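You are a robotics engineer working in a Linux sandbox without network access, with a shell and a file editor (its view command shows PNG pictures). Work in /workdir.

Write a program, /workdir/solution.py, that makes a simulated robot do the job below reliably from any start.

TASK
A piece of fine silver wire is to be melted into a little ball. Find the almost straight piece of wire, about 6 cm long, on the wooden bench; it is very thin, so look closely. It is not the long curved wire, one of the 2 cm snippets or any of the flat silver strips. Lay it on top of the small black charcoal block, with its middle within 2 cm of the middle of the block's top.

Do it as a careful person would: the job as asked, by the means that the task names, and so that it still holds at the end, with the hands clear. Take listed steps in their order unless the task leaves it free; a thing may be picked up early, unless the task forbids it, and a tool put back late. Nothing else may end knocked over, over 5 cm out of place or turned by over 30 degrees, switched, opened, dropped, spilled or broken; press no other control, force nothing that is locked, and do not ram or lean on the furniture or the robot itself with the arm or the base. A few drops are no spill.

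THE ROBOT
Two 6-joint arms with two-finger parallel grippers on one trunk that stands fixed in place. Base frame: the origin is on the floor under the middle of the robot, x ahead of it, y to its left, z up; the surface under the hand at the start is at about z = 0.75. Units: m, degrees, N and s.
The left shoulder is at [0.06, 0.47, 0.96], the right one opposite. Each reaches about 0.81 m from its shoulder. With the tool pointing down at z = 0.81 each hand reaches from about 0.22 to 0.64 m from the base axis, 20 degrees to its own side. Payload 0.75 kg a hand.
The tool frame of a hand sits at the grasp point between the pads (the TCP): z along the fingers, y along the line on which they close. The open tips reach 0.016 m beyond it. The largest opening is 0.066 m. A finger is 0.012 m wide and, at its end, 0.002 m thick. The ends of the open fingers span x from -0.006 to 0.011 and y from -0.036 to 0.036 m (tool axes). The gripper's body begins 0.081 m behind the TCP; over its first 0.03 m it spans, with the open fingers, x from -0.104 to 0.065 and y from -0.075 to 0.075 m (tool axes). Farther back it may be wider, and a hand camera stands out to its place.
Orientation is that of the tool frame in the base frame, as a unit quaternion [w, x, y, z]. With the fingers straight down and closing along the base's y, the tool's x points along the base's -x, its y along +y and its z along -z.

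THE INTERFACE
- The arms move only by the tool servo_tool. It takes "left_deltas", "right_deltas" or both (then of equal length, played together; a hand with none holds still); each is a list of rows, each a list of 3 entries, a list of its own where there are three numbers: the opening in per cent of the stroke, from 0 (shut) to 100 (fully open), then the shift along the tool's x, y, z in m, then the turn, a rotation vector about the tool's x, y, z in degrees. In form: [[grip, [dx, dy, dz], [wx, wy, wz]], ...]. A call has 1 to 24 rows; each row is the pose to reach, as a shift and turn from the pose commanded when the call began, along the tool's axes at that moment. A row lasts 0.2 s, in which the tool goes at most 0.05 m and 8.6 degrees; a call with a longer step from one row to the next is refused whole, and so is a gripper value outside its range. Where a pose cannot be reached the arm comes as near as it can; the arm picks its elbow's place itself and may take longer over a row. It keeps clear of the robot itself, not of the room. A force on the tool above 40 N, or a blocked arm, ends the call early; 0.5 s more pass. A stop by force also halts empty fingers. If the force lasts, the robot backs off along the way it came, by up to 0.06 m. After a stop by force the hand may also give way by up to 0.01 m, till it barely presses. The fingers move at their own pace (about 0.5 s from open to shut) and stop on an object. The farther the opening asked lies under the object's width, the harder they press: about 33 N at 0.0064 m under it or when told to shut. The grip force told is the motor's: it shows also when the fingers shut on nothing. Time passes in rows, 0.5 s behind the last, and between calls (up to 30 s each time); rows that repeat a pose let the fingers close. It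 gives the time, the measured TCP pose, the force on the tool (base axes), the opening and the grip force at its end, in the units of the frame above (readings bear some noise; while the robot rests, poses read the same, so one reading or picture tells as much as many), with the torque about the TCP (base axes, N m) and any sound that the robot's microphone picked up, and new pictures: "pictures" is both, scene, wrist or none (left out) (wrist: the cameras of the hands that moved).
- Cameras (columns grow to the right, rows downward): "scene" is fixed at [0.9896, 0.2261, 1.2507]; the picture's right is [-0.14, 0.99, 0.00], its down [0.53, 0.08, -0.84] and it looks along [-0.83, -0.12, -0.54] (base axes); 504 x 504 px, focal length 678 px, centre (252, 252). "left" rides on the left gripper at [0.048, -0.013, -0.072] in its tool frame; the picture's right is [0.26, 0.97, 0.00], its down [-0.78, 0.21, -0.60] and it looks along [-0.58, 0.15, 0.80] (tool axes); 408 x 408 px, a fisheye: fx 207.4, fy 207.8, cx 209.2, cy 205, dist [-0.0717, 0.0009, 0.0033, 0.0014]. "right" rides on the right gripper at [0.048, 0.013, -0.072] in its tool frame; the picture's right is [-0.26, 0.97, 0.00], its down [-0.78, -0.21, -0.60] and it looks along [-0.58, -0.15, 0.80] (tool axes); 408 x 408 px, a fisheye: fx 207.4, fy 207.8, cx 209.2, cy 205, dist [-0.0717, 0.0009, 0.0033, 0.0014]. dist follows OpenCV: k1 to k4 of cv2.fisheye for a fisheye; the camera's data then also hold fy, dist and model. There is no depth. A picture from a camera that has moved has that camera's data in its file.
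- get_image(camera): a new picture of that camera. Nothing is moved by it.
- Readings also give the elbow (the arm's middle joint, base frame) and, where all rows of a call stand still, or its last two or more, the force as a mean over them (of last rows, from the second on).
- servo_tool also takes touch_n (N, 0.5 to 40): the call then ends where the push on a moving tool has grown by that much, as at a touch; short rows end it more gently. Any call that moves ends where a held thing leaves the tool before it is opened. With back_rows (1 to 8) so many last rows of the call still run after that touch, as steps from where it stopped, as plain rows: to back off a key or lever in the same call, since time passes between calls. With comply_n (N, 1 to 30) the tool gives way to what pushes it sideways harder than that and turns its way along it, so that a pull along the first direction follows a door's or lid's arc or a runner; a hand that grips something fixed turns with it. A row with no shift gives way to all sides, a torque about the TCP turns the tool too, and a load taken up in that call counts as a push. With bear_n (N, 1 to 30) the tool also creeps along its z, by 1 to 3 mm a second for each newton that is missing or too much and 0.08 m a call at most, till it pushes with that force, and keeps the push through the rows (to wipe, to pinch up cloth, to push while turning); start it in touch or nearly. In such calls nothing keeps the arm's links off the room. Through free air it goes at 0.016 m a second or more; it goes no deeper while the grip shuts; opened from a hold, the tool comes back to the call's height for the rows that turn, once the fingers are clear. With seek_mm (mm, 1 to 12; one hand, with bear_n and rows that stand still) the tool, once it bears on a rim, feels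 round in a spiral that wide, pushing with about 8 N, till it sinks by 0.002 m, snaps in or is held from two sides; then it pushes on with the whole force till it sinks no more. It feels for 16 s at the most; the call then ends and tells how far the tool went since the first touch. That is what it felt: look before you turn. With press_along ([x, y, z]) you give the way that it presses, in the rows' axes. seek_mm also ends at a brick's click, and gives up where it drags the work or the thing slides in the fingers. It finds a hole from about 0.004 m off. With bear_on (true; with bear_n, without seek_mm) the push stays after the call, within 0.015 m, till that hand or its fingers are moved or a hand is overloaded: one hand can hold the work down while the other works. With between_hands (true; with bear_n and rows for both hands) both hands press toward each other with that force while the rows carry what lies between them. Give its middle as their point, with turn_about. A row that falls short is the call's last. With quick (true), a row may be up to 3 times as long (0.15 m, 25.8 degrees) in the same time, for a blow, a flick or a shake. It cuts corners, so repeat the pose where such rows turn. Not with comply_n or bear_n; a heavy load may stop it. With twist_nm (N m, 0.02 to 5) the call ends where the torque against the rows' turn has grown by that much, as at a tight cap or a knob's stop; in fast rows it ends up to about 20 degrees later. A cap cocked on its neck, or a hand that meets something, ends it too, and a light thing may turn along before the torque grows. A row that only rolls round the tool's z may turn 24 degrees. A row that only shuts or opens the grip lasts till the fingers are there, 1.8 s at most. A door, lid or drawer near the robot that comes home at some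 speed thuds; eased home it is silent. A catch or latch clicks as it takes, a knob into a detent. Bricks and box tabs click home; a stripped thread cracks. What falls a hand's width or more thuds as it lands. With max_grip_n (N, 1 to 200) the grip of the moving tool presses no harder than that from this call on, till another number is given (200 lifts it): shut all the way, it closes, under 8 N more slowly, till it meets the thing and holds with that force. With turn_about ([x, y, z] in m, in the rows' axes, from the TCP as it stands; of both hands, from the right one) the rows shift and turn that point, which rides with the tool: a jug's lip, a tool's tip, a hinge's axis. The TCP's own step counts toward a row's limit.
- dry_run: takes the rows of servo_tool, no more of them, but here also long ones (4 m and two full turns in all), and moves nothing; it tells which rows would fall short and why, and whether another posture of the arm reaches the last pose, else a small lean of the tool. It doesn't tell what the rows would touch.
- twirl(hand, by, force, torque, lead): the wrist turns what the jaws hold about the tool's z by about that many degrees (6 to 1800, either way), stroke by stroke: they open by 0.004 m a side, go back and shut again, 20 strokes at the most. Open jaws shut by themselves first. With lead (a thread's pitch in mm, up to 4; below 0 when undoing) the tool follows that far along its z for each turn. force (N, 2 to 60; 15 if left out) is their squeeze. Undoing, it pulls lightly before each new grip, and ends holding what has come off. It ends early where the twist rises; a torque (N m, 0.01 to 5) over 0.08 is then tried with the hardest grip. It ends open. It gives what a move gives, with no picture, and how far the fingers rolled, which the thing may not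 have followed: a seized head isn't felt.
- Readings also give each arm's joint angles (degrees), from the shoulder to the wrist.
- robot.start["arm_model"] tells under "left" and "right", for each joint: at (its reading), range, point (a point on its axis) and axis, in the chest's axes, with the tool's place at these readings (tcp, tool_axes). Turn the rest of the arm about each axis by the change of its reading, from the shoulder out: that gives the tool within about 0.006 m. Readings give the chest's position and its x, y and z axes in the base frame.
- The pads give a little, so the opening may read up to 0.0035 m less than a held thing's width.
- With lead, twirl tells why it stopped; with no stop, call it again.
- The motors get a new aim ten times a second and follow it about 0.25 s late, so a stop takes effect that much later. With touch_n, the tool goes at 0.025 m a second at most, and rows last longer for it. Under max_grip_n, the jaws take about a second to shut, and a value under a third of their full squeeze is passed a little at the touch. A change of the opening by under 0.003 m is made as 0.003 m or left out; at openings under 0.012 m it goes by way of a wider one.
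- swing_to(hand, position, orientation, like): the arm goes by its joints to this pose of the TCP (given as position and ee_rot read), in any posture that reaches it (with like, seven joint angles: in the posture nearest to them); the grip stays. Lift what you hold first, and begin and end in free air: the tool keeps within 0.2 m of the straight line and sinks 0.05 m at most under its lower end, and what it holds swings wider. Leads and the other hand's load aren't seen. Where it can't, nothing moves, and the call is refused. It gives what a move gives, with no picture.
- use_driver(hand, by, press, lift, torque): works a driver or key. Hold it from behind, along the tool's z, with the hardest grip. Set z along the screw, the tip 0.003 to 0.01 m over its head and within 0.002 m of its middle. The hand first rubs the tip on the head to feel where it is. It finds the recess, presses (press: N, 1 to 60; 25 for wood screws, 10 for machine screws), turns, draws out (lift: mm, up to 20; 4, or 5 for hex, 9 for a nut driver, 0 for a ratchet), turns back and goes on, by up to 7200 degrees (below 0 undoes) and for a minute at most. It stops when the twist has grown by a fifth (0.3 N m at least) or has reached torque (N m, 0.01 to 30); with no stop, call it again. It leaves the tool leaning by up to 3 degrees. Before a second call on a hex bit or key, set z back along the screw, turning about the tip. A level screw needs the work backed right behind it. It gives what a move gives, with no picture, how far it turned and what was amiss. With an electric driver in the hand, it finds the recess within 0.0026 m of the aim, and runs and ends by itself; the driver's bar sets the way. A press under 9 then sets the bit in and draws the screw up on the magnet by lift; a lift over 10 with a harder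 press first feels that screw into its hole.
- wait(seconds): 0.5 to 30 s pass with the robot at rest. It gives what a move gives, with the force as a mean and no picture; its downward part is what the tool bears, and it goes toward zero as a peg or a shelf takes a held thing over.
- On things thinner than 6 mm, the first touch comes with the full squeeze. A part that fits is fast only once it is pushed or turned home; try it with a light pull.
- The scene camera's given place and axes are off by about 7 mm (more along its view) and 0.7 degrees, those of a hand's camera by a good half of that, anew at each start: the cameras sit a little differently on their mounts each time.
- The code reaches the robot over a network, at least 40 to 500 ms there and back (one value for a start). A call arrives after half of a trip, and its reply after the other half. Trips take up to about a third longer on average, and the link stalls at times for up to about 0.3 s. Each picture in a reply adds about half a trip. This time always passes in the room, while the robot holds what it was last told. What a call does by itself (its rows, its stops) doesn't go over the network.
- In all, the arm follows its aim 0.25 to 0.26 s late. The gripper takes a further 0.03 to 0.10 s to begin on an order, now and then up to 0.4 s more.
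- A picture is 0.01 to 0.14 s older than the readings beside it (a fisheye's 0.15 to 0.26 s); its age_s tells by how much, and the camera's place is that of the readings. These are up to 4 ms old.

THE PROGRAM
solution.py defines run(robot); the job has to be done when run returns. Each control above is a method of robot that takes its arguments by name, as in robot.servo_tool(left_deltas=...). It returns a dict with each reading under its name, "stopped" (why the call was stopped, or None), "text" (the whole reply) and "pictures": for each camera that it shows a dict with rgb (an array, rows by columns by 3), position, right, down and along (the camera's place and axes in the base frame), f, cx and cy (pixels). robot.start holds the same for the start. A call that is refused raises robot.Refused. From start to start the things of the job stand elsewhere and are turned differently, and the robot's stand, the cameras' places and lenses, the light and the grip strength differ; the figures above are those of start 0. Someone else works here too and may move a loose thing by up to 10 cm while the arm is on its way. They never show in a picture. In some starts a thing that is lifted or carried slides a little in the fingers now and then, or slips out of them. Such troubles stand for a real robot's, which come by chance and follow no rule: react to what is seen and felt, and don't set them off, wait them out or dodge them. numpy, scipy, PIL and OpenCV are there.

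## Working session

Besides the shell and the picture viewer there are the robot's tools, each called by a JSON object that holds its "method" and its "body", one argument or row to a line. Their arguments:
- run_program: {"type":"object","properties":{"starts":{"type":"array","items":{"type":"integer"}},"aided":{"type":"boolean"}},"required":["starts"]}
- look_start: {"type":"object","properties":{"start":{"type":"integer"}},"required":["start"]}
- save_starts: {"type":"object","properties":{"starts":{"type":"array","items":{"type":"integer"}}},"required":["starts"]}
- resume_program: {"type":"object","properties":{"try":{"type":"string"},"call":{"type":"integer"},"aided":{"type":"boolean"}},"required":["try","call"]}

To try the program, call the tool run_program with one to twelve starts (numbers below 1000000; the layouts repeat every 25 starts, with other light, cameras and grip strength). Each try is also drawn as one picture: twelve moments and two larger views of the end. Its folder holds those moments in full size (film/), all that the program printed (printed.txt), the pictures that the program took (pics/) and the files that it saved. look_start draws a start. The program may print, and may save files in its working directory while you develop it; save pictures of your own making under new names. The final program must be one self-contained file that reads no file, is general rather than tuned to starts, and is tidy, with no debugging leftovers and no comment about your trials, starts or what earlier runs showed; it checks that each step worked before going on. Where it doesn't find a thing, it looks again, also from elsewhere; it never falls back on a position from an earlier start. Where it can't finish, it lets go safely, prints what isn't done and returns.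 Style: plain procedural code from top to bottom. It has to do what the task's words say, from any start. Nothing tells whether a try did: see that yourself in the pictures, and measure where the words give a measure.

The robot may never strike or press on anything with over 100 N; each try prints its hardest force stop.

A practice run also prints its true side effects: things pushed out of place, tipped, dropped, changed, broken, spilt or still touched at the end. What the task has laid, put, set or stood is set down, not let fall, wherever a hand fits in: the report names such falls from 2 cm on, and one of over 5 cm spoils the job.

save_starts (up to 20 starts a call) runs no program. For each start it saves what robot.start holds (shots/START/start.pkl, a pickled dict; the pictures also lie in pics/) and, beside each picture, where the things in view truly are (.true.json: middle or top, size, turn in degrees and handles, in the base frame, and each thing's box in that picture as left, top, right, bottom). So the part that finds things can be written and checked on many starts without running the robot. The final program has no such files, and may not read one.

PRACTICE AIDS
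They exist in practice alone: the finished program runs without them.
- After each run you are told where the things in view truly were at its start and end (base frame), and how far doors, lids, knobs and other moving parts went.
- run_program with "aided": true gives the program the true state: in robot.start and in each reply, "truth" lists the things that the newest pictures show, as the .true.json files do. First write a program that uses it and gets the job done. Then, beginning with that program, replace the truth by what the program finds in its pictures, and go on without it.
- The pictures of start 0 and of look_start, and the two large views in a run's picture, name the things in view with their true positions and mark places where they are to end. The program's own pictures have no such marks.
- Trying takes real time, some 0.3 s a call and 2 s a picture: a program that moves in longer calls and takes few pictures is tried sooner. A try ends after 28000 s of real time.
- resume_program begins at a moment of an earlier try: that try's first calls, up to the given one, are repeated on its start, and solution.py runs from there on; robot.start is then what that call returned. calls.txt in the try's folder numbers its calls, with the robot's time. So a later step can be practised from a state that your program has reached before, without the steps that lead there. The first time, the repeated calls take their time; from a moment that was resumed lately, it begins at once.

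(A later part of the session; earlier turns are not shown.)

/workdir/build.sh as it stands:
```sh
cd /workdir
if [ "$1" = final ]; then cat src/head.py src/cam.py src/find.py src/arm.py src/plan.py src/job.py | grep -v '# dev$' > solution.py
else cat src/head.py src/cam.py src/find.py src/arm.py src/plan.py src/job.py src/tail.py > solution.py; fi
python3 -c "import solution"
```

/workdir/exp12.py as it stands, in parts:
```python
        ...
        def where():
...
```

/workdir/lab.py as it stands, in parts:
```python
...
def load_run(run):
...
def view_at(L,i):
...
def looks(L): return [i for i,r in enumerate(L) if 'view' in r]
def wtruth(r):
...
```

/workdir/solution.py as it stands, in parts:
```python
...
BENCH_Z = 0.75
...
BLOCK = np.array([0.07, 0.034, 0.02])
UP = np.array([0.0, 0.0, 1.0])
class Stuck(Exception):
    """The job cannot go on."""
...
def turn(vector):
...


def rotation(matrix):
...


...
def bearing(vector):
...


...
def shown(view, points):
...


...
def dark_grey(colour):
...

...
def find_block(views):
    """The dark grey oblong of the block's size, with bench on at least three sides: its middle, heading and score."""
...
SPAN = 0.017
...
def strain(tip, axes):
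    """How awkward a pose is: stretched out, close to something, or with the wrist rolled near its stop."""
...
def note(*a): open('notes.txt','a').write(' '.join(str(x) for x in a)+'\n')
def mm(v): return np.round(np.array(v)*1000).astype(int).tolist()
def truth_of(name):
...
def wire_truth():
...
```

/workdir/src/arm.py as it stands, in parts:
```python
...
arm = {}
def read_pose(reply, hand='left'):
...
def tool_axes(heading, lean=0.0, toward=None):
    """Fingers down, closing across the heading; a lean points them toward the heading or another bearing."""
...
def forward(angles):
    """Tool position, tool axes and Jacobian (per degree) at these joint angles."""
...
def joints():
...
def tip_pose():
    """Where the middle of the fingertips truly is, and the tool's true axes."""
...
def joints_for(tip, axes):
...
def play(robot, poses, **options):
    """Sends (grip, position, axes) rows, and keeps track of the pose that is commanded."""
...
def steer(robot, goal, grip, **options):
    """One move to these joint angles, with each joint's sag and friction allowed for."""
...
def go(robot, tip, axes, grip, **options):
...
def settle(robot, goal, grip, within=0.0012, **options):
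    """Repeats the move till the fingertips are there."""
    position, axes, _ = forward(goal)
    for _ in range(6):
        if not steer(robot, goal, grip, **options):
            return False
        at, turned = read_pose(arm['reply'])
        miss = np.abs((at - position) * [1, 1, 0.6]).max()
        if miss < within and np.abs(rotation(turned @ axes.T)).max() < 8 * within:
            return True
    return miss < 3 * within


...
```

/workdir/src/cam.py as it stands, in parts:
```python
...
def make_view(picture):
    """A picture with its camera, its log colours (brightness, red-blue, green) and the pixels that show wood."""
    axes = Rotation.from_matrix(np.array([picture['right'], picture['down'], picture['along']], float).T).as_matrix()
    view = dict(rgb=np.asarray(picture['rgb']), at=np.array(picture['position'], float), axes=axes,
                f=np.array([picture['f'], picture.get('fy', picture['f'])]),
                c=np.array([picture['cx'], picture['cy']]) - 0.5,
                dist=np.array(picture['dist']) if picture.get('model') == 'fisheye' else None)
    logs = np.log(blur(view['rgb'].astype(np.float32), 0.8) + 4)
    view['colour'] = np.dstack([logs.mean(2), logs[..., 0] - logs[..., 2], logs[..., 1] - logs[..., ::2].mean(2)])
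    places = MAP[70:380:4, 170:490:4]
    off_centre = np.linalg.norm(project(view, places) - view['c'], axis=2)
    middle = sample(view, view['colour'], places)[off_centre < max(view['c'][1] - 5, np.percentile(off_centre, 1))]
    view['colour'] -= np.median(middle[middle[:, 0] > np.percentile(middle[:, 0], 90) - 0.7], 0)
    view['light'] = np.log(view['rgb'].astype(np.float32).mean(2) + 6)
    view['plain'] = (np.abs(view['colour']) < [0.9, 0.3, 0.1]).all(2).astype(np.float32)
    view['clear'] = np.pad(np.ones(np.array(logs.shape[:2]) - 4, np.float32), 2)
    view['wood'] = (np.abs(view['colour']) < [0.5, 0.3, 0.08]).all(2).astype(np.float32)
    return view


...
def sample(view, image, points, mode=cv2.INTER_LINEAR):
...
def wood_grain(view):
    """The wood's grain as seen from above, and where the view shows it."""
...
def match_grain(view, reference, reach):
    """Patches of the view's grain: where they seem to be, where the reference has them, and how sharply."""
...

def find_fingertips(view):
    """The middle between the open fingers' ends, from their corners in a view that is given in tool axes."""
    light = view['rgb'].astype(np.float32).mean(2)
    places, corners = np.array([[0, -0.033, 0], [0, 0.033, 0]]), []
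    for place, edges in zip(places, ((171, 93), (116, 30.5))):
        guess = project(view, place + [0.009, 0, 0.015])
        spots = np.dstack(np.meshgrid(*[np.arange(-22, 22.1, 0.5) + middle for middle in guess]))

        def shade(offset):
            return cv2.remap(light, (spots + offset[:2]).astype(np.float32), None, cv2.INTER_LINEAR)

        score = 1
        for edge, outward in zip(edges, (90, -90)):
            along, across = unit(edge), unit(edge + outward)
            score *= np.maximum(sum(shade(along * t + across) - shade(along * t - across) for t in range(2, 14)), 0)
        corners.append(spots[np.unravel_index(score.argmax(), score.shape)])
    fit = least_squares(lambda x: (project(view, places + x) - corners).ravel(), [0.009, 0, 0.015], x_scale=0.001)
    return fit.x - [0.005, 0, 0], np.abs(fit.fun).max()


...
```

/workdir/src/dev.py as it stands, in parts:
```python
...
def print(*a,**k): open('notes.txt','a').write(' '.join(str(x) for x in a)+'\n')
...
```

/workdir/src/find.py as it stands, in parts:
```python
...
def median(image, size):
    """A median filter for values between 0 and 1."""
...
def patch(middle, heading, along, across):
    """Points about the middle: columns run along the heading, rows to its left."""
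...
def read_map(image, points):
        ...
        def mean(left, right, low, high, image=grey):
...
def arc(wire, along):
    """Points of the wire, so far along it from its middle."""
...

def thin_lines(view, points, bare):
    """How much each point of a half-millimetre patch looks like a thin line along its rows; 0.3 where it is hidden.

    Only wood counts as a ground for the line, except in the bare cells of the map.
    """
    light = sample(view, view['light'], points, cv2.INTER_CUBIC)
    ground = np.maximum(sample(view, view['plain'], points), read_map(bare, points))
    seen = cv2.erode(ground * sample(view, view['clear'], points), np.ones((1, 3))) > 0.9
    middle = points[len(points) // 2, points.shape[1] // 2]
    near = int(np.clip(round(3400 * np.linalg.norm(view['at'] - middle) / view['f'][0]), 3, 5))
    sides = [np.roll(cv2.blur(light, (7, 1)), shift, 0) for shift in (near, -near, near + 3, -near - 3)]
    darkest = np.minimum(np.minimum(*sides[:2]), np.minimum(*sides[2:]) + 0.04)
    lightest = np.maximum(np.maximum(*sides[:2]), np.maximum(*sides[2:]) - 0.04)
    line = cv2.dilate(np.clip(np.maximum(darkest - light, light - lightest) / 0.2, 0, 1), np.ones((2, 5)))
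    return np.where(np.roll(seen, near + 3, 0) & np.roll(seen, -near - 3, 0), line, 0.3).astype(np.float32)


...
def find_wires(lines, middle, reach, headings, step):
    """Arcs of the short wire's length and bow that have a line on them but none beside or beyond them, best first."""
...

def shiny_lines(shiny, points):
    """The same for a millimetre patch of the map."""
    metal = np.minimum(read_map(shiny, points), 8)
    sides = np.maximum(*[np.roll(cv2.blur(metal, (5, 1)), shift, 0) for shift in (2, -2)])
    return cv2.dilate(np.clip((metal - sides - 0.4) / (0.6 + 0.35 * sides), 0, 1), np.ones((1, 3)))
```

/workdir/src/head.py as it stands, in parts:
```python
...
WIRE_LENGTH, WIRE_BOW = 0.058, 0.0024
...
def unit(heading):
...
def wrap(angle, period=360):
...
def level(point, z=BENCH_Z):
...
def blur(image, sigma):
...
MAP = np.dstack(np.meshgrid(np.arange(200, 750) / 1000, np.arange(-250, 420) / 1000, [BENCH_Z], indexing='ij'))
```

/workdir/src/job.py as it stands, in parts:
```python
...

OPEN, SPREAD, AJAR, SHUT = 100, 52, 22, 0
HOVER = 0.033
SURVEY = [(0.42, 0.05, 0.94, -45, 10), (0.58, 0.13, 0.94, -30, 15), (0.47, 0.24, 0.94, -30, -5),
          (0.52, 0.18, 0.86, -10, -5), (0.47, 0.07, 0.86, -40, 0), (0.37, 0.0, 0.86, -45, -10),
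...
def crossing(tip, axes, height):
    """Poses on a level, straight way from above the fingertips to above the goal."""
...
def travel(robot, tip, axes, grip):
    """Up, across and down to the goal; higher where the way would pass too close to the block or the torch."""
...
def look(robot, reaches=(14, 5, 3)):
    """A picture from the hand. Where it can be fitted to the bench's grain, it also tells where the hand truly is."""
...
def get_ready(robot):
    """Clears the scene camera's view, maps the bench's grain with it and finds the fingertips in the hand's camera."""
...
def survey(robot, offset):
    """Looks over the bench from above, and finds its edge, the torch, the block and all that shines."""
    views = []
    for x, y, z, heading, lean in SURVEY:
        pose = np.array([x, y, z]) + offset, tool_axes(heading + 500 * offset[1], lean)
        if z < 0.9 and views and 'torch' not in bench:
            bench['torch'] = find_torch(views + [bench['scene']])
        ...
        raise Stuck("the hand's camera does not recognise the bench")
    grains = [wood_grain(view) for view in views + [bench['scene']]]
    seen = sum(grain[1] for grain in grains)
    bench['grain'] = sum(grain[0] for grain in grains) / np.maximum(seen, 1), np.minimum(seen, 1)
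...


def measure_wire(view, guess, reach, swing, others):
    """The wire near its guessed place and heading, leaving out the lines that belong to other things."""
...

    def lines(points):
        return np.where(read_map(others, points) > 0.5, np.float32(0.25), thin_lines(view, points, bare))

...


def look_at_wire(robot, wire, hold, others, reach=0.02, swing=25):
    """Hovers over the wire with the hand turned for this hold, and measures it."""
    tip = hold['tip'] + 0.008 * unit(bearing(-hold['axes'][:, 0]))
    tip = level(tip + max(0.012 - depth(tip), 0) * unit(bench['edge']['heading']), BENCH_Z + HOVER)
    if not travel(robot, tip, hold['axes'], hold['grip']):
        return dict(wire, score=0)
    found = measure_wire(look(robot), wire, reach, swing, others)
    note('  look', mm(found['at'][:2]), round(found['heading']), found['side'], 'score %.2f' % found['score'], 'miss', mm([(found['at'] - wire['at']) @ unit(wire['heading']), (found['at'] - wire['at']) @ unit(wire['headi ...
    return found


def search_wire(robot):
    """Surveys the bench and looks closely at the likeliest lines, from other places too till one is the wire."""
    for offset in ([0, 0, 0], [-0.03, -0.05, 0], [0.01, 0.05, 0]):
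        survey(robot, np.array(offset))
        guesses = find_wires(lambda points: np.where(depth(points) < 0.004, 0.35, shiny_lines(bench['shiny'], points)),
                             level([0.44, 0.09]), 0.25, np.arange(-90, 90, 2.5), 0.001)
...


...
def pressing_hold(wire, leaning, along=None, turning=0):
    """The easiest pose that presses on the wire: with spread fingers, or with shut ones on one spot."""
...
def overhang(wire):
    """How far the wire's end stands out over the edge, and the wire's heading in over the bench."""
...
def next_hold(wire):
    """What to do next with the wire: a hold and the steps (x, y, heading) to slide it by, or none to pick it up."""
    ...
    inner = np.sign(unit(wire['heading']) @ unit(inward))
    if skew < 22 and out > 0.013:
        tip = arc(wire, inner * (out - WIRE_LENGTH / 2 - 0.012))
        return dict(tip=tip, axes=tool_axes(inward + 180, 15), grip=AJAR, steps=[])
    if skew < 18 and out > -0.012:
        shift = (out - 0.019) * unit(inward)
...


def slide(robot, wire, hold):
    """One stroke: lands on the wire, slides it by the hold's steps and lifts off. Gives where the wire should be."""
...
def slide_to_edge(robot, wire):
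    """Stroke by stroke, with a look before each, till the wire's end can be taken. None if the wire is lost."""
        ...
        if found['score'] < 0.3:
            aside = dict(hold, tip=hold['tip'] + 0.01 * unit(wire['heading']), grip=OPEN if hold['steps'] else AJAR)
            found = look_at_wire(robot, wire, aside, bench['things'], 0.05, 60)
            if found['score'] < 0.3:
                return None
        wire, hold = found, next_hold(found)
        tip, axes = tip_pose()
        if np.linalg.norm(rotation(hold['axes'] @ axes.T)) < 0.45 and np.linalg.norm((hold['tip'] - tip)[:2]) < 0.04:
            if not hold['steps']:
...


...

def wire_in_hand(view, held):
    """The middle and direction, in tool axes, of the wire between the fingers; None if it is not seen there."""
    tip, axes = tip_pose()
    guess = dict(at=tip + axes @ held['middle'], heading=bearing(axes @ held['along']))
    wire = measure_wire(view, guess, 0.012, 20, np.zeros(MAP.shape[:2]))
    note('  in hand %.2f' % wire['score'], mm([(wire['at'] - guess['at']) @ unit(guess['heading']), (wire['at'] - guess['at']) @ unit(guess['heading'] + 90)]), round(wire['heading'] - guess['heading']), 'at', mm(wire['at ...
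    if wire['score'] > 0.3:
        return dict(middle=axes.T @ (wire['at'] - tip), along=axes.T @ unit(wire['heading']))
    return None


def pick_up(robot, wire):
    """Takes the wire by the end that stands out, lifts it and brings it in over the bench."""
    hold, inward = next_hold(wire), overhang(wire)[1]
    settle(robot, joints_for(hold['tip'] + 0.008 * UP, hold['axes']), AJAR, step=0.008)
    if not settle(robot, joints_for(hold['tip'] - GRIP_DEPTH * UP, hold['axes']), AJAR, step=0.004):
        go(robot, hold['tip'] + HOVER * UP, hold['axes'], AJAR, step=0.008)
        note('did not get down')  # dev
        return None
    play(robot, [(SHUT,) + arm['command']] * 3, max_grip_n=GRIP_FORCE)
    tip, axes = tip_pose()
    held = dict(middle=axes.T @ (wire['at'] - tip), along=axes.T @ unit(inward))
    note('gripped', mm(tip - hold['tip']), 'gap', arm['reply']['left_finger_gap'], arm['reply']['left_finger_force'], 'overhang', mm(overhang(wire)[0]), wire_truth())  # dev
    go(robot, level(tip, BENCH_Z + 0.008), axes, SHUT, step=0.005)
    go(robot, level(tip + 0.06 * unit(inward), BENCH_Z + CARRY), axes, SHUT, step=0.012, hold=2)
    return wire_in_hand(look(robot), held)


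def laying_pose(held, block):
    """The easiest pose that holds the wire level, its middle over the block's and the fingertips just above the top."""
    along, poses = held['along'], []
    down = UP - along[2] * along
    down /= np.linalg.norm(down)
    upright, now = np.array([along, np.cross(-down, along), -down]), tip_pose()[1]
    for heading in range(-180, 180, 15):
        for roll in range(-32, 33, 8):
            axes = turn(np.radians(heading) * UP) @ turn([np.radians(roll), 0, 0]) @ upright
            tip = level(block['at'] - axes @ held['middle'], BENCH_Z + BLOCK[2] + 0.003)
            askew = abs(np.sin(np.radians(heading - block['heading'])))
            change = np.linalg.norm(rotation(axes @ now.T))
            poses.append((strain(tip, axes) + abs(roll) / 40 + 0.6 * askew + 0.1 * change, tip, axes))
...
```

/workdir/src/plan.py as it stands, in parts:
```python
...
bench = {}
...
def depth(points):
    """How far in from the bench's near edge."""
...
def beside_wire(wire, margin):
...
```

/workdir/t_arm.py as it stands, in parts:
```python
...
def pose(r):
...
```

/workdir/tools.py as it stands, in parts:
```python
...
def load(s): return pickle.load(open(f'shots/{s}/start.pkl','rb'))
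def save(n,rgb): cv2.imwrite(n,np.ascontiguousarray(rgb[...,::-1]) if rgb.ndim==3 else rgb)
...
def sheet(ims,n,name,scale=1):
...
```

```bash
cd /workdir; cat > mkset.py <<'E'
exec(open('lab.py').read())
import re
out=[]
for run in sys.argv[2:]:
    L=load_run(run); ids=looks(L)
    notes=[l for l in open(f'runs/{run}/notes.txt') if l.startswith('  look')]
    offs=[]
    for l in notes:
        m=re.match(r'  look \[(-?\d+), (-?\d+)\] (-?\d+) (-?\d) score (\S+) .*truth \(\[(-?\d+), (-?\d+), (\d+)\], (\S+), (\d+)',l)
        if m and float(m[5])>0.6: offs.append([int(m[6]),int(m[7]),int(m[1])-int(m[6]),int(m[2])-int(m[7])])
    offs=np.array(offs,float); n=0
    for i in ids:
        w=wtruth(L[i]); p=L[i]['pose'][0]
        if not w or w['centre'][2]>0.7515 or p[2]>0.82 or 10<w['tilt']<170 or np.linalg.norm(p[:2]-w['centre'][:2])>0.06: continue
        d=np.linalg.norm(offs[:,:2]-np.array(w['centre'][:2])*1000,axis=1); o=np.median(offs[np.argsort(d)[:7],2:],0)/1000
        side=1 if w['tilt']<90 else -1
        r=L[i]
        out.append(dict(run=run,i=i,rec=dict(pictures=r['pictures'],pose=r['pose'],view=r['view']),bench=run,true=dict(at=level(np.array(w['centre'][:2])+o),heading=w['yaw']+23.5*side,side=side))); n+=1
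    print(run,n)
B={run:pickle.load(open(sorted(glob.glob(f'runs/{run}/bench*.pkl'),key=lambda f:int(f.split('bench')[-1][:-4]))[0],'rb')) for run in sys.argv[2:]}
pickle.dump((out,B),open(sys.argv[1],'wb'))
E
python3 mkset.py set1.pkl 042_start{1,2,3,7} 043_start{26,27,28,32}; nproc
cat > evalset.py <<'E'
import os; os.environ['OMP_NUM_THREADS']='1'; os.environ['OPENBLAS_NUM_THREADS']='1'
exec(open('lab.py').read()); cv2.setNumThreads(1)
if len(sys.argv)>2: exec(open(sys.argv[2]).read())
S,B=pickle.load(open(sys.argv[1],'rb'))
def one(k):
    s=S[k]; bench.update(B[s['bench']]); v=view_at([s['rec']],0); t=s['true']; rng=np.random.default_rng(k)
    g=dict(t,at=t['at']+np.r_[rng.normal(0,.005,2),0],heading=t['heading']+rng.normal(0,8))
    w=measure_wire([v],g,0.02,25,bench['things'])
    d=w['at']-t['at']; e=(d@unit(t['heading'])*1000,d@unit(t['heading']+90)*1000,wrap(w['heading']-t['heading'],180))
    f=measure_wire([v],g,0.02,25,np.maximum(bench['things'],beside_wire(t,0.006)))
    return e+(w['score'],f['score'],depth(t['at'])*1000)
if __name__=='__main__':
    from multiprocessing import Pool
    R=np.array(Pool(int(os.cpu_count())).map(one,range(0,len(S),int(os.environ.get('STEP',1))))); np.save('evalres.npy',R)
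    bad=(np.abs(R[:,0])>4.5)|(np.abs(R[:,1])>4)|(np.abs(R[:,2])>5)
    for name,m in (('inside',R[:,5]>35),('near',(R[:,5]<=35)&(R[:,5]>22)),('over',R[:,5]<=22)):
        print(name,m.sum(),'bad',(bad&m).sum(),'bad&>.3',(bad&m&(R[:,3]>.3)).sum(),'score pct',np.round(np.percentile(R[m,3],[0,5,25,50]),2),'false',np.round(np.percentile(R[m,4],[50,95,100]),2),'axial sd %.1f mean %.1f'%(R[m&~bad,0].std(),R[m&~bad,0].mean()))
    print('bad',[(int(k*int(os.environ.get('STEP',1))),*np.round(R[k,:4],2).tolist()) for k in np.where(bad|(R[:,3]<0.35))[0]][:14])
E
python3 - <<'E'
def sub(f,a,b):
    s=open(f).read(); assert s.count(a)==1,(f,a); open(f,'w').write(s.replace(a,b))
sub('/workdir/src/job.py',"def measure_wire(view, guess","def measure_wire(views, guess")
sub('/workdir/src/job.py',"        return np.where(read_map(others, points) > 0.5, np.float32(0.25), thin_lines(view, points, bare))","        line = np.mean([thin_lines(view, points, bare) ** 2 for view in views], 0) ** 0.5\n        return np.where(read_map(others, points) > 0.5, np.float32(0.25), line)")
E
time STEP=2 python3 evalset.py set1.pkl
```

```text
042_start1 8
042_start2 14
042_start3 8
042_start7 9
043_start26 40
043_start27 35
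043_start28 7
043_start32 101
2
inside 40 bad 9 bad&>.3 9 score pct [0.4  0.49 0.67 0.79] false [0.09 0.13 0.14] axial sd 1.4 mean 0.2
near 22 bad 11 bad&>.3 9 score pct [0.11 0.29 0.37 0.48] false [0.06 0.12 0.15] axial sd 1.5 mean -1.4
over 49 bad 20 bad&>.3 20 score pct [0.25 0.37 0.46 0.54] false [0.09 0.19 0.25] axial sd 2.1 mean 0.3
bad [(10, 4.71, -0.12, 1.75, 0.56), (14, 11.05, -1.01, 2.91, 0.36), (16, 9.97, -0.47, 3.81, 0.4), (18, 10.16, -0.48, 2.39, 0.39), (20, 4.28, -0.53, 0.67, 0.25), (38, 5.74, 0.37, 0.15, 0.58), (50, -1.64, 4.56, 0.85, 0.42), (54, -3.58, 4.1, 1.96, 0.54), (60, -7.21, -0.64, -4.01, 0.29), (70, -1.1, 4.51, 0.25, 0.82), (76, -1.63, 4.25, 2.34, 0.55), (78, 4.37, -5.3, 19.95, 0.11), (88, -1.02, 4.22, -0.47, 0.46), (92, -3.99, 4.38, 2.71, 0.43)]
real	1m16.025s
user	2m28.017s
sys	0m0.548s
```

```bash
cd /workdir; python3 - <<'E'
def sub(f,a,b):
    s=open(f).read(); assert s.count(a)==1,(f,a); open(f,'w').write(s.replace(a,b))
sub('mkset.py',"offs.append([int(m[6]),int(m[7]),int(m[1])-int(m[6]),int(m[2])-int(m[7])])","b=2.4*int(m[4])*unit(int(m[3])+90); offs.append([int(m[6]),int(m[7]),int(m[1])+b[0]-int(m[6]),int(m[2])+b[1]-int(m[7])])")
sub('mkset.py',"at=level(np.array(w['centre'][:2])+o),","at=level(np.array(w['centre'][:2])+o)-side*0.0024*unit(w['yaw']+23.5*side+90),")
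sub('evalset.py',"    f=measure_wire([v],g,0.02,25,np.maximum(bench['things'],beside_wire(t,0.006)))","    f=measure_wire([v],g,0.02,25,np.maximum(bench['things'],beside_wire(t,0.006))) if k%3==0 else dict(score=0)")
sub('src/find.py',"""    line = cv2.dilate(np.clip(np.maximum(darkest - light, light - lightest) / 0.2, 0, 1), np.ones((2, 5)))
""","""    line = cv2.dilate(np.maximum(np.maximum(darkest - light, light - lightest), 0), np.ones((2, 5)))
    noise = sum(np.roll(cv2.blur(line, (3, 7)), shift, 0) for shift in (7, -7)) / 2
    line = np.minimum(line / np.maximum(4 * noise, 0.2), 1)
""")
E
python3 mkset.py set1.pkl 042_start{1,2,3,7} 043_start{26,27,28,32} >/dev/null; time STEP=2 python3 evalset.py set1.pkl
```

```text
inside 40 bad 2 bad&>.3 2 score pct [0.51 0.65 0.75 0.85] false [0.   0.12 0.13] axial sd 1.3 mean -0.1
near 22 bad 0 bad&>.3 0 score pct [0.56 0.61 0.74 0.78] false [0.   0.12 0.14] axial sd 1.6 mean -0.0
over 49 bad 6 bad&>.3 6 score pct [0.29 0.44 0.53 0.57] false [0.   0.12 0.16] axial sd 2.1 mean 0.0
bad [(10, 4.69, 0.88, 1.75, 0.59), (14, 10.45, 1.01, 3.91, 0.4), (16, 8.89, 0.97, 3.81, 0.47), (18, 7.59, 0.9, 2.39, 0.45), (20, 3.25, 0.95, 0.67, 0.29), (72, 5.5, -0.28, 1.69, 0.54), (98, 7.26, 0.14, 3.98, 0.59), (124, 5.07, -0.94, 0.62, 0.51), (204, -5.3, -0.26, 1.96, 0.55)]
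real	0m47.812s
user	1m31.977s
sys	0m0.656s
```

```bash
cd /workdir; cat > showset.py <<'E'
exec(open('lab.py').read())
S,B=pickle.load(open(sys.argv[1],'rb')); ims=[]
for k in map(int,sys.argv[2:]):
    s=S[k]; bench.update(B[s['bench']]); v=view_at([s['rec']],0); t=s['true']
    P=patch(t['at'],t['heading'],np.arange(-.055,.055,.0005),np.arange(-.02,.02,.0005))
    bare=(depth(MAP)<0.004).astype('f4')
    a=sample(v,v['rgb'],P,cv2.INTER_CUBIC); e=thin_lines(v,P,bare); o=read_map(bench['things'],P)
    e=(np.dstack([e,e,np.maximum(e,o)])*255).astype('u1'); e[:6,110-58]=e[:6,110+58]=(255,0,0)
    a=(255*(a/255.)**0.7).astype('u1')
    ims.append(np.vstack([cv2.resize(v['rgb'][:260],(330,210)),cv2.resize(np.vstack([a,e]),None,fx=1.5,fy=1.5)]))
sheet(ims,min(len(ims),4),'t.png',1.1)
E
python3 showset.py set1.pkl 14 16 98 72
```

```text
(no output)
```

View /workdir/t.png

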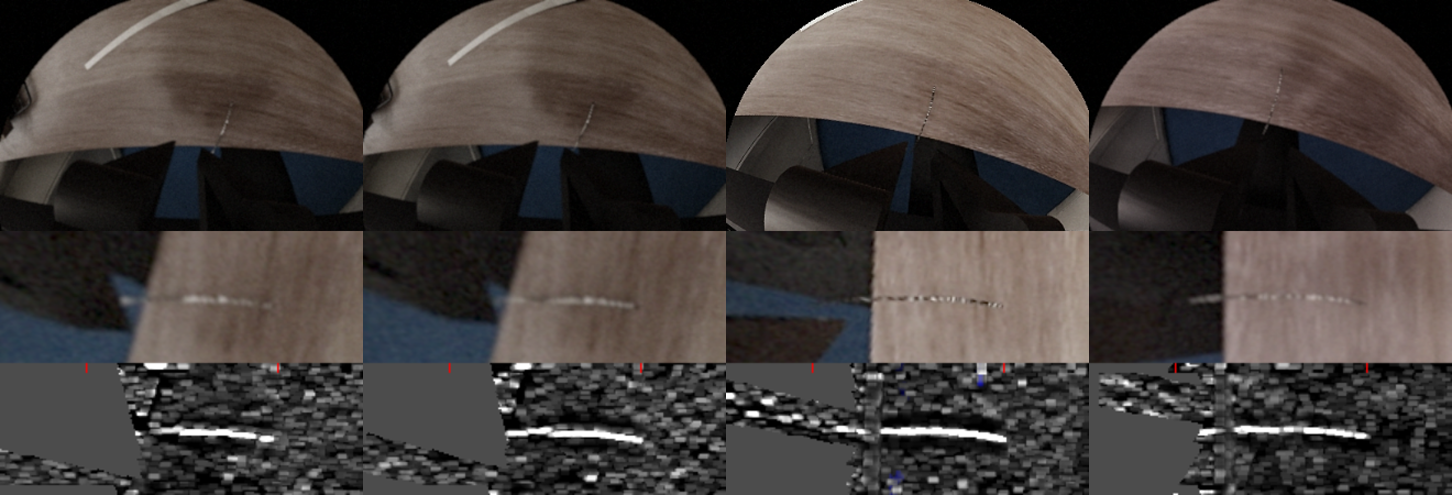

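```bash
cd /workdir; python3 - <<'E'
def sub(f,a,b):
    s=open(f).read(); assert s.count(a)==1,(f,a); open(f,'w').write(s.replace(a,b))
sub('src/find.py','''def thin_lines(view, points, bare):
    """How much each point of a half-millimetre patch looks like a thin line along its rows; 0.3 where it is hidden.
''','''def thin_lines(view, points, bare):
    """How much each point of a half-millimetre patch looks like a thin line along its rows, and where it is seen.
''')
sub('src/find.py',"    return np.where(np.roll(seen, near + 3, 0) & np.roll(seen, -near - 3, 0), line, 0.3).astype(np.float32)\n",
"    return line, np.roll(seen, near + 3, 0) & np.roll(seen, -near - 3, 0)\n")
sub('src/find.py','''def shiny_lines(''','''def along_arc(lines, wire, along):
    """The strength of the line at these places along the arc, less that of a doubtful one."""
    points = arc(wire, along) + np.arange(-20, 21)[:, None, None] * 0.0005 * unit(wire['heading'] + 90)
    return lines(points, 0.45)[19:22].max(0) - 0.45


def fit_ends(lines, wire):
    """Shifts the wire along its arc to where the line begins and ends."""
    along = np.arange(-84, 85) * 0.0005
    gain = np.convolve(along_arc(lines, wire, along), np.abs(along) <= WIRE_LENGTH / 2, 'same')
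    shift = np.average(along, weights=np.exp(3 * (gain - gain.max())))
    bend = np.degrees(8 * wire['side'] * WIRE_BOW * shift / WIRE_LENGTH ** 2)
    return dict(wire, at=arc(wire, shift), heading=wire['heading'] + bend)


def shiny_lines(''')
s=open('src/job.py').read()
a=s.index('def measure_wire('); b=s.index('def look_at_wire(')
s=s[:a]+'''def lines_in(views, others, bare):
    """The thin lines that these views show, leaving out those that belong to other things."""
    def lines(points, hidden=0.3):
        line, seen = np.array([thin_lines(view, points, bare) for view in views], np.float32).swapaxes(0, 1)
        line = np.sqrt((seen * line ** 2).sum(0) / np.maximum(seen.sum(0), 1))
        return np.where(seen.any(0) & (read_map(others, points) < 0.5), line, np.float32(hidden))

    return lines


def measure_wire(lines, guess, reach, swing):
    """The wire near its guessed place and heading."""
    wires = find_wires(lines, guess['at'], reach, guess['heading'] + np.arange(-swing, swing + 1, 2.5), 0.0005)
    wire = max(wires, key=lambda wire: wire['score'] - 3 * np.linalg.norm(wire['at'] - guess['at']))
    return fit_ends(lines, find_wires(lines, wire['at'], 0.003, wire['heading'] + np.arange(-1.5, 2, 1), 0.0005)[0])


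'''+s[b:]
open('src/job.py','w').write(s)
sub('evalset.py',"measure_wire([v],g,0.02,25,bench['things'])","measure_wire(lines_in([v],bench['things'],depth(MAP)<0.004),g,0.02,25)")
sub('evalset.py',"measure_wire([v],g,0.02,25,np.maximum(bench['things'],beside_wire(t,0.006)))","measure_wire(lines_in([v],np.maximum(bench['things'],beside_wire(t,0.006)),depth(MAP)<0.004),g,0.02,25)")
sub('showset.py',"e=thin_lines(v,P,bare)","e=np.where(*thin_lines(v,P,bare)[::-1],0.3)")
E
time STEP=2 python3 evalset.py set1.pkl
```

```text
inside 40 bad 0 bad&>.3 0 score pct [0.51 0.65 0.75 0.85] false [0.   0.14 0.16] axial sd 0.9 mean -0.4
near 22 bad 0 bad&>.3 0 score pct [0.56 0.61 0.74 0.78] false [0.   0.12 0.12] axial sd 1.3 mean 0.0
over 49 bad 1 bad&>.3 1 score pct [0.29 0.44 0.53 0.57] false [0.   0.13 0.15] axial sd 1.3 mean -1.0
bad [(20, 0.92, 0.94, -0.09, 0.29), (204, -8.83, -0.42, 3.12, 0.55)]
real	0m43.112s
user	1m23.873s
sys	0m0.604s
```

```bash
cd /workdir; python3 - <<'E'
def sub(f,a,b):
    s=open(f).read(); assert s.count(a)==1,(f,a); open(f,'w').write(s.replace(a,b))
sub('src/cam.py','''def find_fingertips(''','''def true_up(scene, views):
    """Corrects the scene camera's tilt, which distorts the map, by fitting it together with the hand's views."""
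    grain = wood_grain(scene)
    matches = [match_grain(view, grain, 4) for view in views]

    def moved(view, change):
        return dict(view, at=view['at'] + change[:3], axes=turn(change[3:]) @ view['axes'])

    def seems(points, view, change):
        rays, eye = (points - view['at']) @ turn(change[3:]).T, view['at'] + change[:3]
        return eye[:2] + rays[:, :2] * ((BENCH_Z - eye[2]) / rays[:, 2:])

    def misses(x):
        first, *changes = x.reshape(-1, 6)
        parts = [first[:3] / 0.006, first[3:] / 0.01]
        for view, match, change in zip(views, matches, changes):
            miss = seems(match[:, :3], view, change) - seems(np.c_[match[:, 3:5], match[:, 2]], scene, first)
            scale = 0.0005 * (1 + change[2] / (view['at'][2] - BENCH_Z))
            parts += [(miss * match[:, 5:]).ravel() / np.median(match[:, 5]) / scale, (view['at'] + change[:3] - view['told']) / 0.02]
        return np.concatenate(parts)

    fit = least_squares(misses, np.zeros(6 * len(views) + 6), loss='soft_l1', x_scale=0.01).x.reshape(-1, 6)
    return [moved(view, change) for view, change in zip([scene] + views, fit)]


def find_fingertips(''')
sub('src/cam.py',"""    logs = np.log(blur(view['rgb']""","""    view['told'] = view['at']
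    logs = np.log(blur(view['rgb']""")
sub('src/arm.py','''    """Repeats the move till the fingertips are there."""
    position, axes, _ = forward(goal)
    for _ in range(6):
        if not steer(robot, goal, grip, **options):
            return False
        at, turned = read_pose(arm['reply'])
        miss = np.abs((at - position) * [1, 1, 0.6]).max()
        if miss < within and np.abs(rotation(turned @ axes.T)).max() < 8 * within:
            return True
    return miss < 3 * within
''','''    """Repeats the move till the fingertips are there, but not against something that holds them up."""
    (position, axes, _), sag, heights = forward(goal), arm['sag'].copy(), []
    for _ in range(6):
        free = steer(robot, goal, grip, **options)
        at, turned = read_pose(arm['reply'])
        miss = np.abs((at - position) * [1, 1, 0.6]).max()
        heights.append(at[2] - position[2])
        if not free or (len(heights) > 2 and min(heights[-3:]) > 0.002 and np.ptp(heights[-3:]) < 0.001):
            arm['sag'] = sag
            return False
        if miss < within and np.abs(rotation(turned @ axes.T)).max() < 8 * within:
            break
    return miss < 3 * within
''')
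s=open('src/job.py').read()
s=s.replace("OPEN, SPREAD, AJAR, SHUT = 100, 52, 22, 0\nHOVER = 0.033\n","OPEN, SPREAD, AJAR, SHUT = 100, 52, 18, 0\nHOVER = 0.033\nNOWHERE = np.zeros(MAP.shape[:2], np.float32)\n")
s=s.replace("""    grains = [wood_grain(view) for view in views + [bench['scene']]]
""","""    if 'edge' not in bench:
        bench['scene'], *views = true_up(bench['scene'], views)
    grains = [wood_grain(view) for view in views + [bench['scene']]]
""")
a=s.index('def look_at_wire('); b=s.index('def search_wire(')
s=s[:a]+'''def look_at_wire(robot, wire, hold, others, reach=0.02, swing=25):
    """Hovers over the wire with the hand turned for this hold, and measures it; from two places if it shows dimly."""
    tip = hold['tip'] + 0.008 * unit(bearing(-hold['axes'][:, 0]))
    tip = level(tip + max(0.004 - depth(tip), 0) * unit(bench['edge']['heading']), BENCH_Z + HOVER)
    aside = [tip + way * 0.022 * unit(wire['heading']) for way in (1, -1)]
    aside = min(aside, key=lambda place: strain(place, hold['axes']) + (depth(place) < 0.004))
    views, found = [], dict(wire, score=0)
    for place in (tip, aside):
        if found['score'] < 0.55 and travel(robot, place, hold['axes'], hold['grip'] if hold.get('steps', 1) else OPEN):
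            views.append(look(robot))
            found = measure_wire(lines_in(views, others, depth(MAP) < 0.004), wire, reach, swing)
            note('  look' + '2' * (len(views) - 1), mm(found['at'][:2]), round(found['heading']), found['side'], 'score %.2f' % found['score'], 'miss', mm([(found['at'] - wire['at']) @ unit(wire['heading']), (found['at'] - wire['at']) @ unit(wire['heading'] + 90)]), round(found['heading'] - wire['heading']), 'truth', wire_truth())  # dev
    return found


'''+s[b:]
s=s.replace("""    if skew < 22 and out > 0.013:
        tip = arc(wire, inner * (out - WIRE_LENGTH / 2 - 0.012))
        return dict(tip=tip, axes=tool_axes(inward + 180, 15), grip=AJAR, steps=[])
""","""    if skew < 22 and out > 0.014:
        tip = arc(wire, inner * (max(out - 0.015, 0.0015) - WIRE_LENGTH / 2))
        return dict(tip=tip, axes=tool_axes(inward + 180, 8), grip=AJAR, steps=[])
""")
s=s.replace("""            aside = dict(hold, tip=hold['tip'] + 0.01 * unit(wire['heading']), grip=OPEN if hold['steps'] else AJAR)
            found = look_at_wire(robot, wire, aside, bench['things'], 0.05, 60)
            if found['score'] < 0.3:
""","""            found = look_at_wire(robot, wire, dict(hold, grip=OPEN), bench['things'], 0.05, 60)
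            if found['score'] < 0.35:
""")
s=s.replace("np.linalg.norm((hold['tip'] - tip)[:2]) < 0.04:","np.linalg.norm((hold['tip'] - tip)[:2]) < 0.05:")
a=s.index('def wire_in_hand(')
s=s[:a]+'''def wire_in_hand(view, held):
    """Where the wire's middle is, in tool axes, by the line that runs out from the fingers; None if there is none."""
    tip, axes = tip_pose()
    lines, fits = lines_in([view], NOWHERE, NOWHERE + 1), []
    root, heading = tip + axes @ held['root'], bearing(axes @ held['along'])
    along, across = np.arange(20, 124) * 0.0005, np.arange(-24, 25) * 0.0005
    for swing in range(-36, 37, 2):
        line = lines(patch(root, heading + swing, along, across), 0.45)
        strength = cv2.dilate(line[:, :50], np.ones((2, 1))).mean(1)
        row = 17 + strength[17:32].argmax()
        end = np.cumsum(line[row - 3:row + 4].max(0) - 0.6).argmax()
        middle = patch(root, heading + swing, [along[end] - WIRE_LENGTH / 2], [across[row]])[0, 0]
        fits.append((strength[row] - np.median(strength), axes.T @ (middle - tip), axes.T @ unit(heading + swing)))
    score, middle, along = max(fits, key=lambda fit: fit[0])
    note('  in hand %.2f' % score, 'change', mm(middle - held['middle']), round(bearing(axes @ along) - heading), 'at', mm(tip + axes @ middle), wire_truth())  # dev
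    if score < 0.35:
        return None
    return dict(held, middle=middle, along=along) if np.linalg.norm(middle - held['middle']) < 0.012 else held


def pick_up(robot, wire):
    """Takes the wire by the end that stands out, lifts it and brings it in over the bench. None if that fails."""
    hold, inward = next_hold(wire), unit(overhang(wire)[1])
    for place in (hold['tip'], hold['tip'] - 0.003 * inward):
        settle(robot, joints_for(place + 0.008 * UP, hold['axes']), AJAR, step=0.008)
        settle(robot, joints_for(place - 0.008 * UP, hold['axes']), AJAR, step=0.004)
        tip, axes = tip_pose()
        if tip[2] < BENCH_Z - 0.004:
            break
        note('did not get down', mm(tip - place))  # dev
    else:
        go(robot, tip + HOVER * UP, axes, AJAR, step=0.008)
        return None
    play(robot, [(SHUT,) + arm['command']] * 3)
    tip, axes = tip_pose()
    held = dict(root=axes.T @ (level(tip) - tip), middle=axes.T @ (wire['at'] - tip), along=axes.T @ inward)
    note('gripped', mm(tip - hold['tip']), 'gap', arm['reply']['left_finger_gap'], arm['reply']['left_finger_force'], 'overhang', mm(overhang(wire)[0]), wire_truth())  # dev
    go(robot, level(tip, BENCH_Z + 0.008), axes, SHUT, step=0.005)
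    go(robot, level(tip + 0.06 * inward, BENCH_Z + HOVER), axes, SHUT, step=0.012, hold=2)
    return wire_in_hand(look(robot), held) or wire_in_hand(nudge(robot), held)


def nudge(robot):
    """Another look from a little aside, in other light."""
    tip, axes = tip_pose()
    go(robot, tip, turn(0.3 * UP * np.sign(-joints()[5])) @ axes, arm['grip'], hold=2)
    return look(robot)


def laying_pose(held, block):
    """The easiest pose that holds the wire level, its middle over the block's and the fingertips just above the top."""
    along, poses = held['along'], []
    down = UP - along[2] * along
    down /= np.linalg.norm(down)
    upright, now = np.array([along, np.cross(-down, along), -down]), tip_pose()[1]
    for heading in range(-180, 180, 15):
        for roll in range(-30, 31, 6):
            axes = turn(np.radians(heading) * UP) @ turn([np.radians(roll), 0, 0]) @ upright
            tip = level(block['at'] - axes @ held['middle'], BENCH_Z + BLOCK[2] + 0.003)
            askew = abs(np.sin(np.radians(heading - block['heading'])))
            change = np.linalg.norm(rotation(axes @ now.T))
            poses.append((strain(tip, axes) + abs(roll) / 40 + 0.6 * askew + 0.1 * change, tip, axes))
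    note('lay strain %.1f' % min(p[0] for p in poses))  # dev
    return min(poses, key=lambda pose: pose[0])[1:]


def carry(robot, tip, axes):
    """Brings the held wire there low over the bench, so that it cannot fall far."""
    way = crossing(tip, axes, BENCH_Z + HOVER + 0.002)
    return all(go(robot, *pose, SHUT, step=0.02, hold=2 * (pose is way[-1])) for pose in way[1:])


def let_go(robot, tip, axes):
    """Lowers the fingertips to that place, opens them a little and rises."""
    settle(robot, joints_for(tip, axes), SHUT, step=0.004)
    note('down', mm(tip_pose()[0] - tip), wire_truth())  # dev
    play(robot, [(7,) + arm['command']] * 4)
    note('loose', arm['reply']['left_finger_gap'], wire_truth())  # dev
    go(robot, tip + 0.012 * UP, axes, AJAR, step=0.004)
    go(robot, tip + 0.03 * UP, axes, OPEN, hold=2)


def block_is_there(view, block):
    """Whether the top of the block shows where it is expected."""
    points = patch(block['at'] + BLOCK[2] * UP, block['heading'], np.arange(-30, 31) / 1000, np.arange(-12, 13) / 1000)
    grey = sample(view, dark_grey(view['colour']).astype(np.float32), points)[shown(view, points)]
    note('  block seen', grey.size, np.round(np.percentile(grey, [10, 25, 50]), 2) if grey.size else '')  # dev
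    return True or grey.size < 300 or np.percentile(grey, 25) > 0.5


def lay_down(robot, held):
    """Carries the wire to the block and sets it down there; back on the bench if the block is not found."""
    home = tip_pose()
    carry(robot, home[0] + 0.02 * unit(bench['edge']['heading']), laying_pose(held, bench['block'])[1])
    for _ in range(3):
        tip, axes = laying_pose(held, bench['block'])
        carry(robot, tip, axes)
        view = look(robot)
        held = wire_in_hand(view, held) or held
        note('tool', round(bearing(-axes[:, 0])), round(np.degrees(np.arccos(-axes[2, 2]))), 'block', mm(bench['block']['at']), mm(truth_of('charcoal block')['centre']))  # dev
        if block_is_there(view, bench['block']):
            let_go(robot, level(bench['block']['at'] - axes @ held['middle'], tip[2]), axes)
            return dict(at=bench['block']['at'] + BLOCK[2] * UP, heading=bearing(axes @ held['along']))
        block = find_block([view])
        if block['score'] < 0.45 or np.linalg.norm(block['at'] - bench['block']['at']) > 0.12:
            break
        bench['block'] = block
    carry(robot, *home)
    let_go(robot, level(home[0], BENCH_Z + 0.003), home[1])
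    return None


def lies_on_block(robot, laid):
    """Looks at the block's top from up to three places, till the wire is seen near its middle."""
    (tip, axes), views = tip_pose(), []
    for shift in (0.005, -0.02, 0.02):
        place = tip + shift * unit(laid['heading'] + 180) + abs(shift) * UP
        if strain(place, axes) < strain(tip, axes) + 3 and go(robot, place, axes, OPEN, hold=2):
            views.append(look(robot))
            wire = measure_wire(lines_in(views, NOWHERE, NOWHERE + 1), laid, 0.022, 35)
            note('laid %.2f' % wire['score'], mm(wire['at'] - laid['at']), wire_truth(), mm(truth_of('charcoal block')['centre']))  # dev
            if wire['score'] > 0.3 and np.linalg.norm(wire['at'] - laid['at']) < 0.018 and block_is_there(views[-1], bench['block']):
                return True
    return False


def do_job(robot):
    get_ready(robot)
    wire = None
    for _ in range(6):
        wire = slide_to_edge(robot, wire or search_wire(robot))
        held = wire and pick_up(robot, wire)
        if held:
            wire, laid = None, lay_down(robot, held)
            if laid and lies_on_block(robot, laid):
                return
    raise Stuck('the wire did not stay in the fingers')


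def run(robot):
    try:
        do_job(robot)
        print('Done: the wire lies on the charcoal block.')
    except (Stuck, robot.Refused) as reason:
        print('Not done: the wire is not seen to lie on the block;', reason)
        note('Not done:', reason)  # dev
    tip, axes = tip_pose()
    go(robot, level(tip, max(tip[2], 0.95)), axes, OPEN)
'''
open('src/job.py','w').write(s)
E
cat > src/exp_span.py <<'E'

def real_run(robot):
    global SPREAD,SPAN
    get_ready(robot)
    wire=search_wire(robot)
    home=level([bench['edge']['at'][0]+0.062,wire['at'][1]-0.01])
    for k in range(18):
        SPREAD=(52,64,74)[k%3]; SPAN=SPREAD*0.00033
        hold=pressing_hold(wire,False)
        wire=look_at_wire(robot,wire,hold,bench['things'],0.025,40)
        if wire['score']<0.3: note('GX lost'); return
        d=30*(-1 if wrap(wire['heading']+45,180)>0 else 1)
        hold=pressing_hold(wire,False,turning=d)
        if np.linalg.norm(rotation(hold['axes'] @ tip_pose()[1].T))>0.5: wire=look_at_wire(robot,wire,hold,bench['things']); hold=pressing_hold(wire,False,turning=d)
        m=home-wire['at']; m*=min(1,0.015/np.linalg.norm(m))
        hold['steps']=[np.r_[(wire['at']+m*s)[:2],wire['heading']+d*s] for s in (.25,.5,.75,1)]
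        t0=truth_of('short silver wire'); w0=wire
        wire=slide(robot,wire,hold); t1=truth_of('short silver wire')
        H=lambda t:t['yaw']+(23.5 if t['tilt']<90 else -23.5)
        note('GX',SPREAD,d,'%.2f'%(wrap(H(t1)-H(t0),180)/(wire['heading']-w0['heading']+1e-6)),'flip' if (t0['tilt']<90)!=(t1['tilt']<90) else '',mm(np.linalg.norm((np.array(t1['centre'])-t0['centre']-wire['at']+w0['at'])[:2])))
E
sh build.sh; cat src/exp_span.py >> solution.py; python3 -c "import solution"
```

```text
(no output)
```

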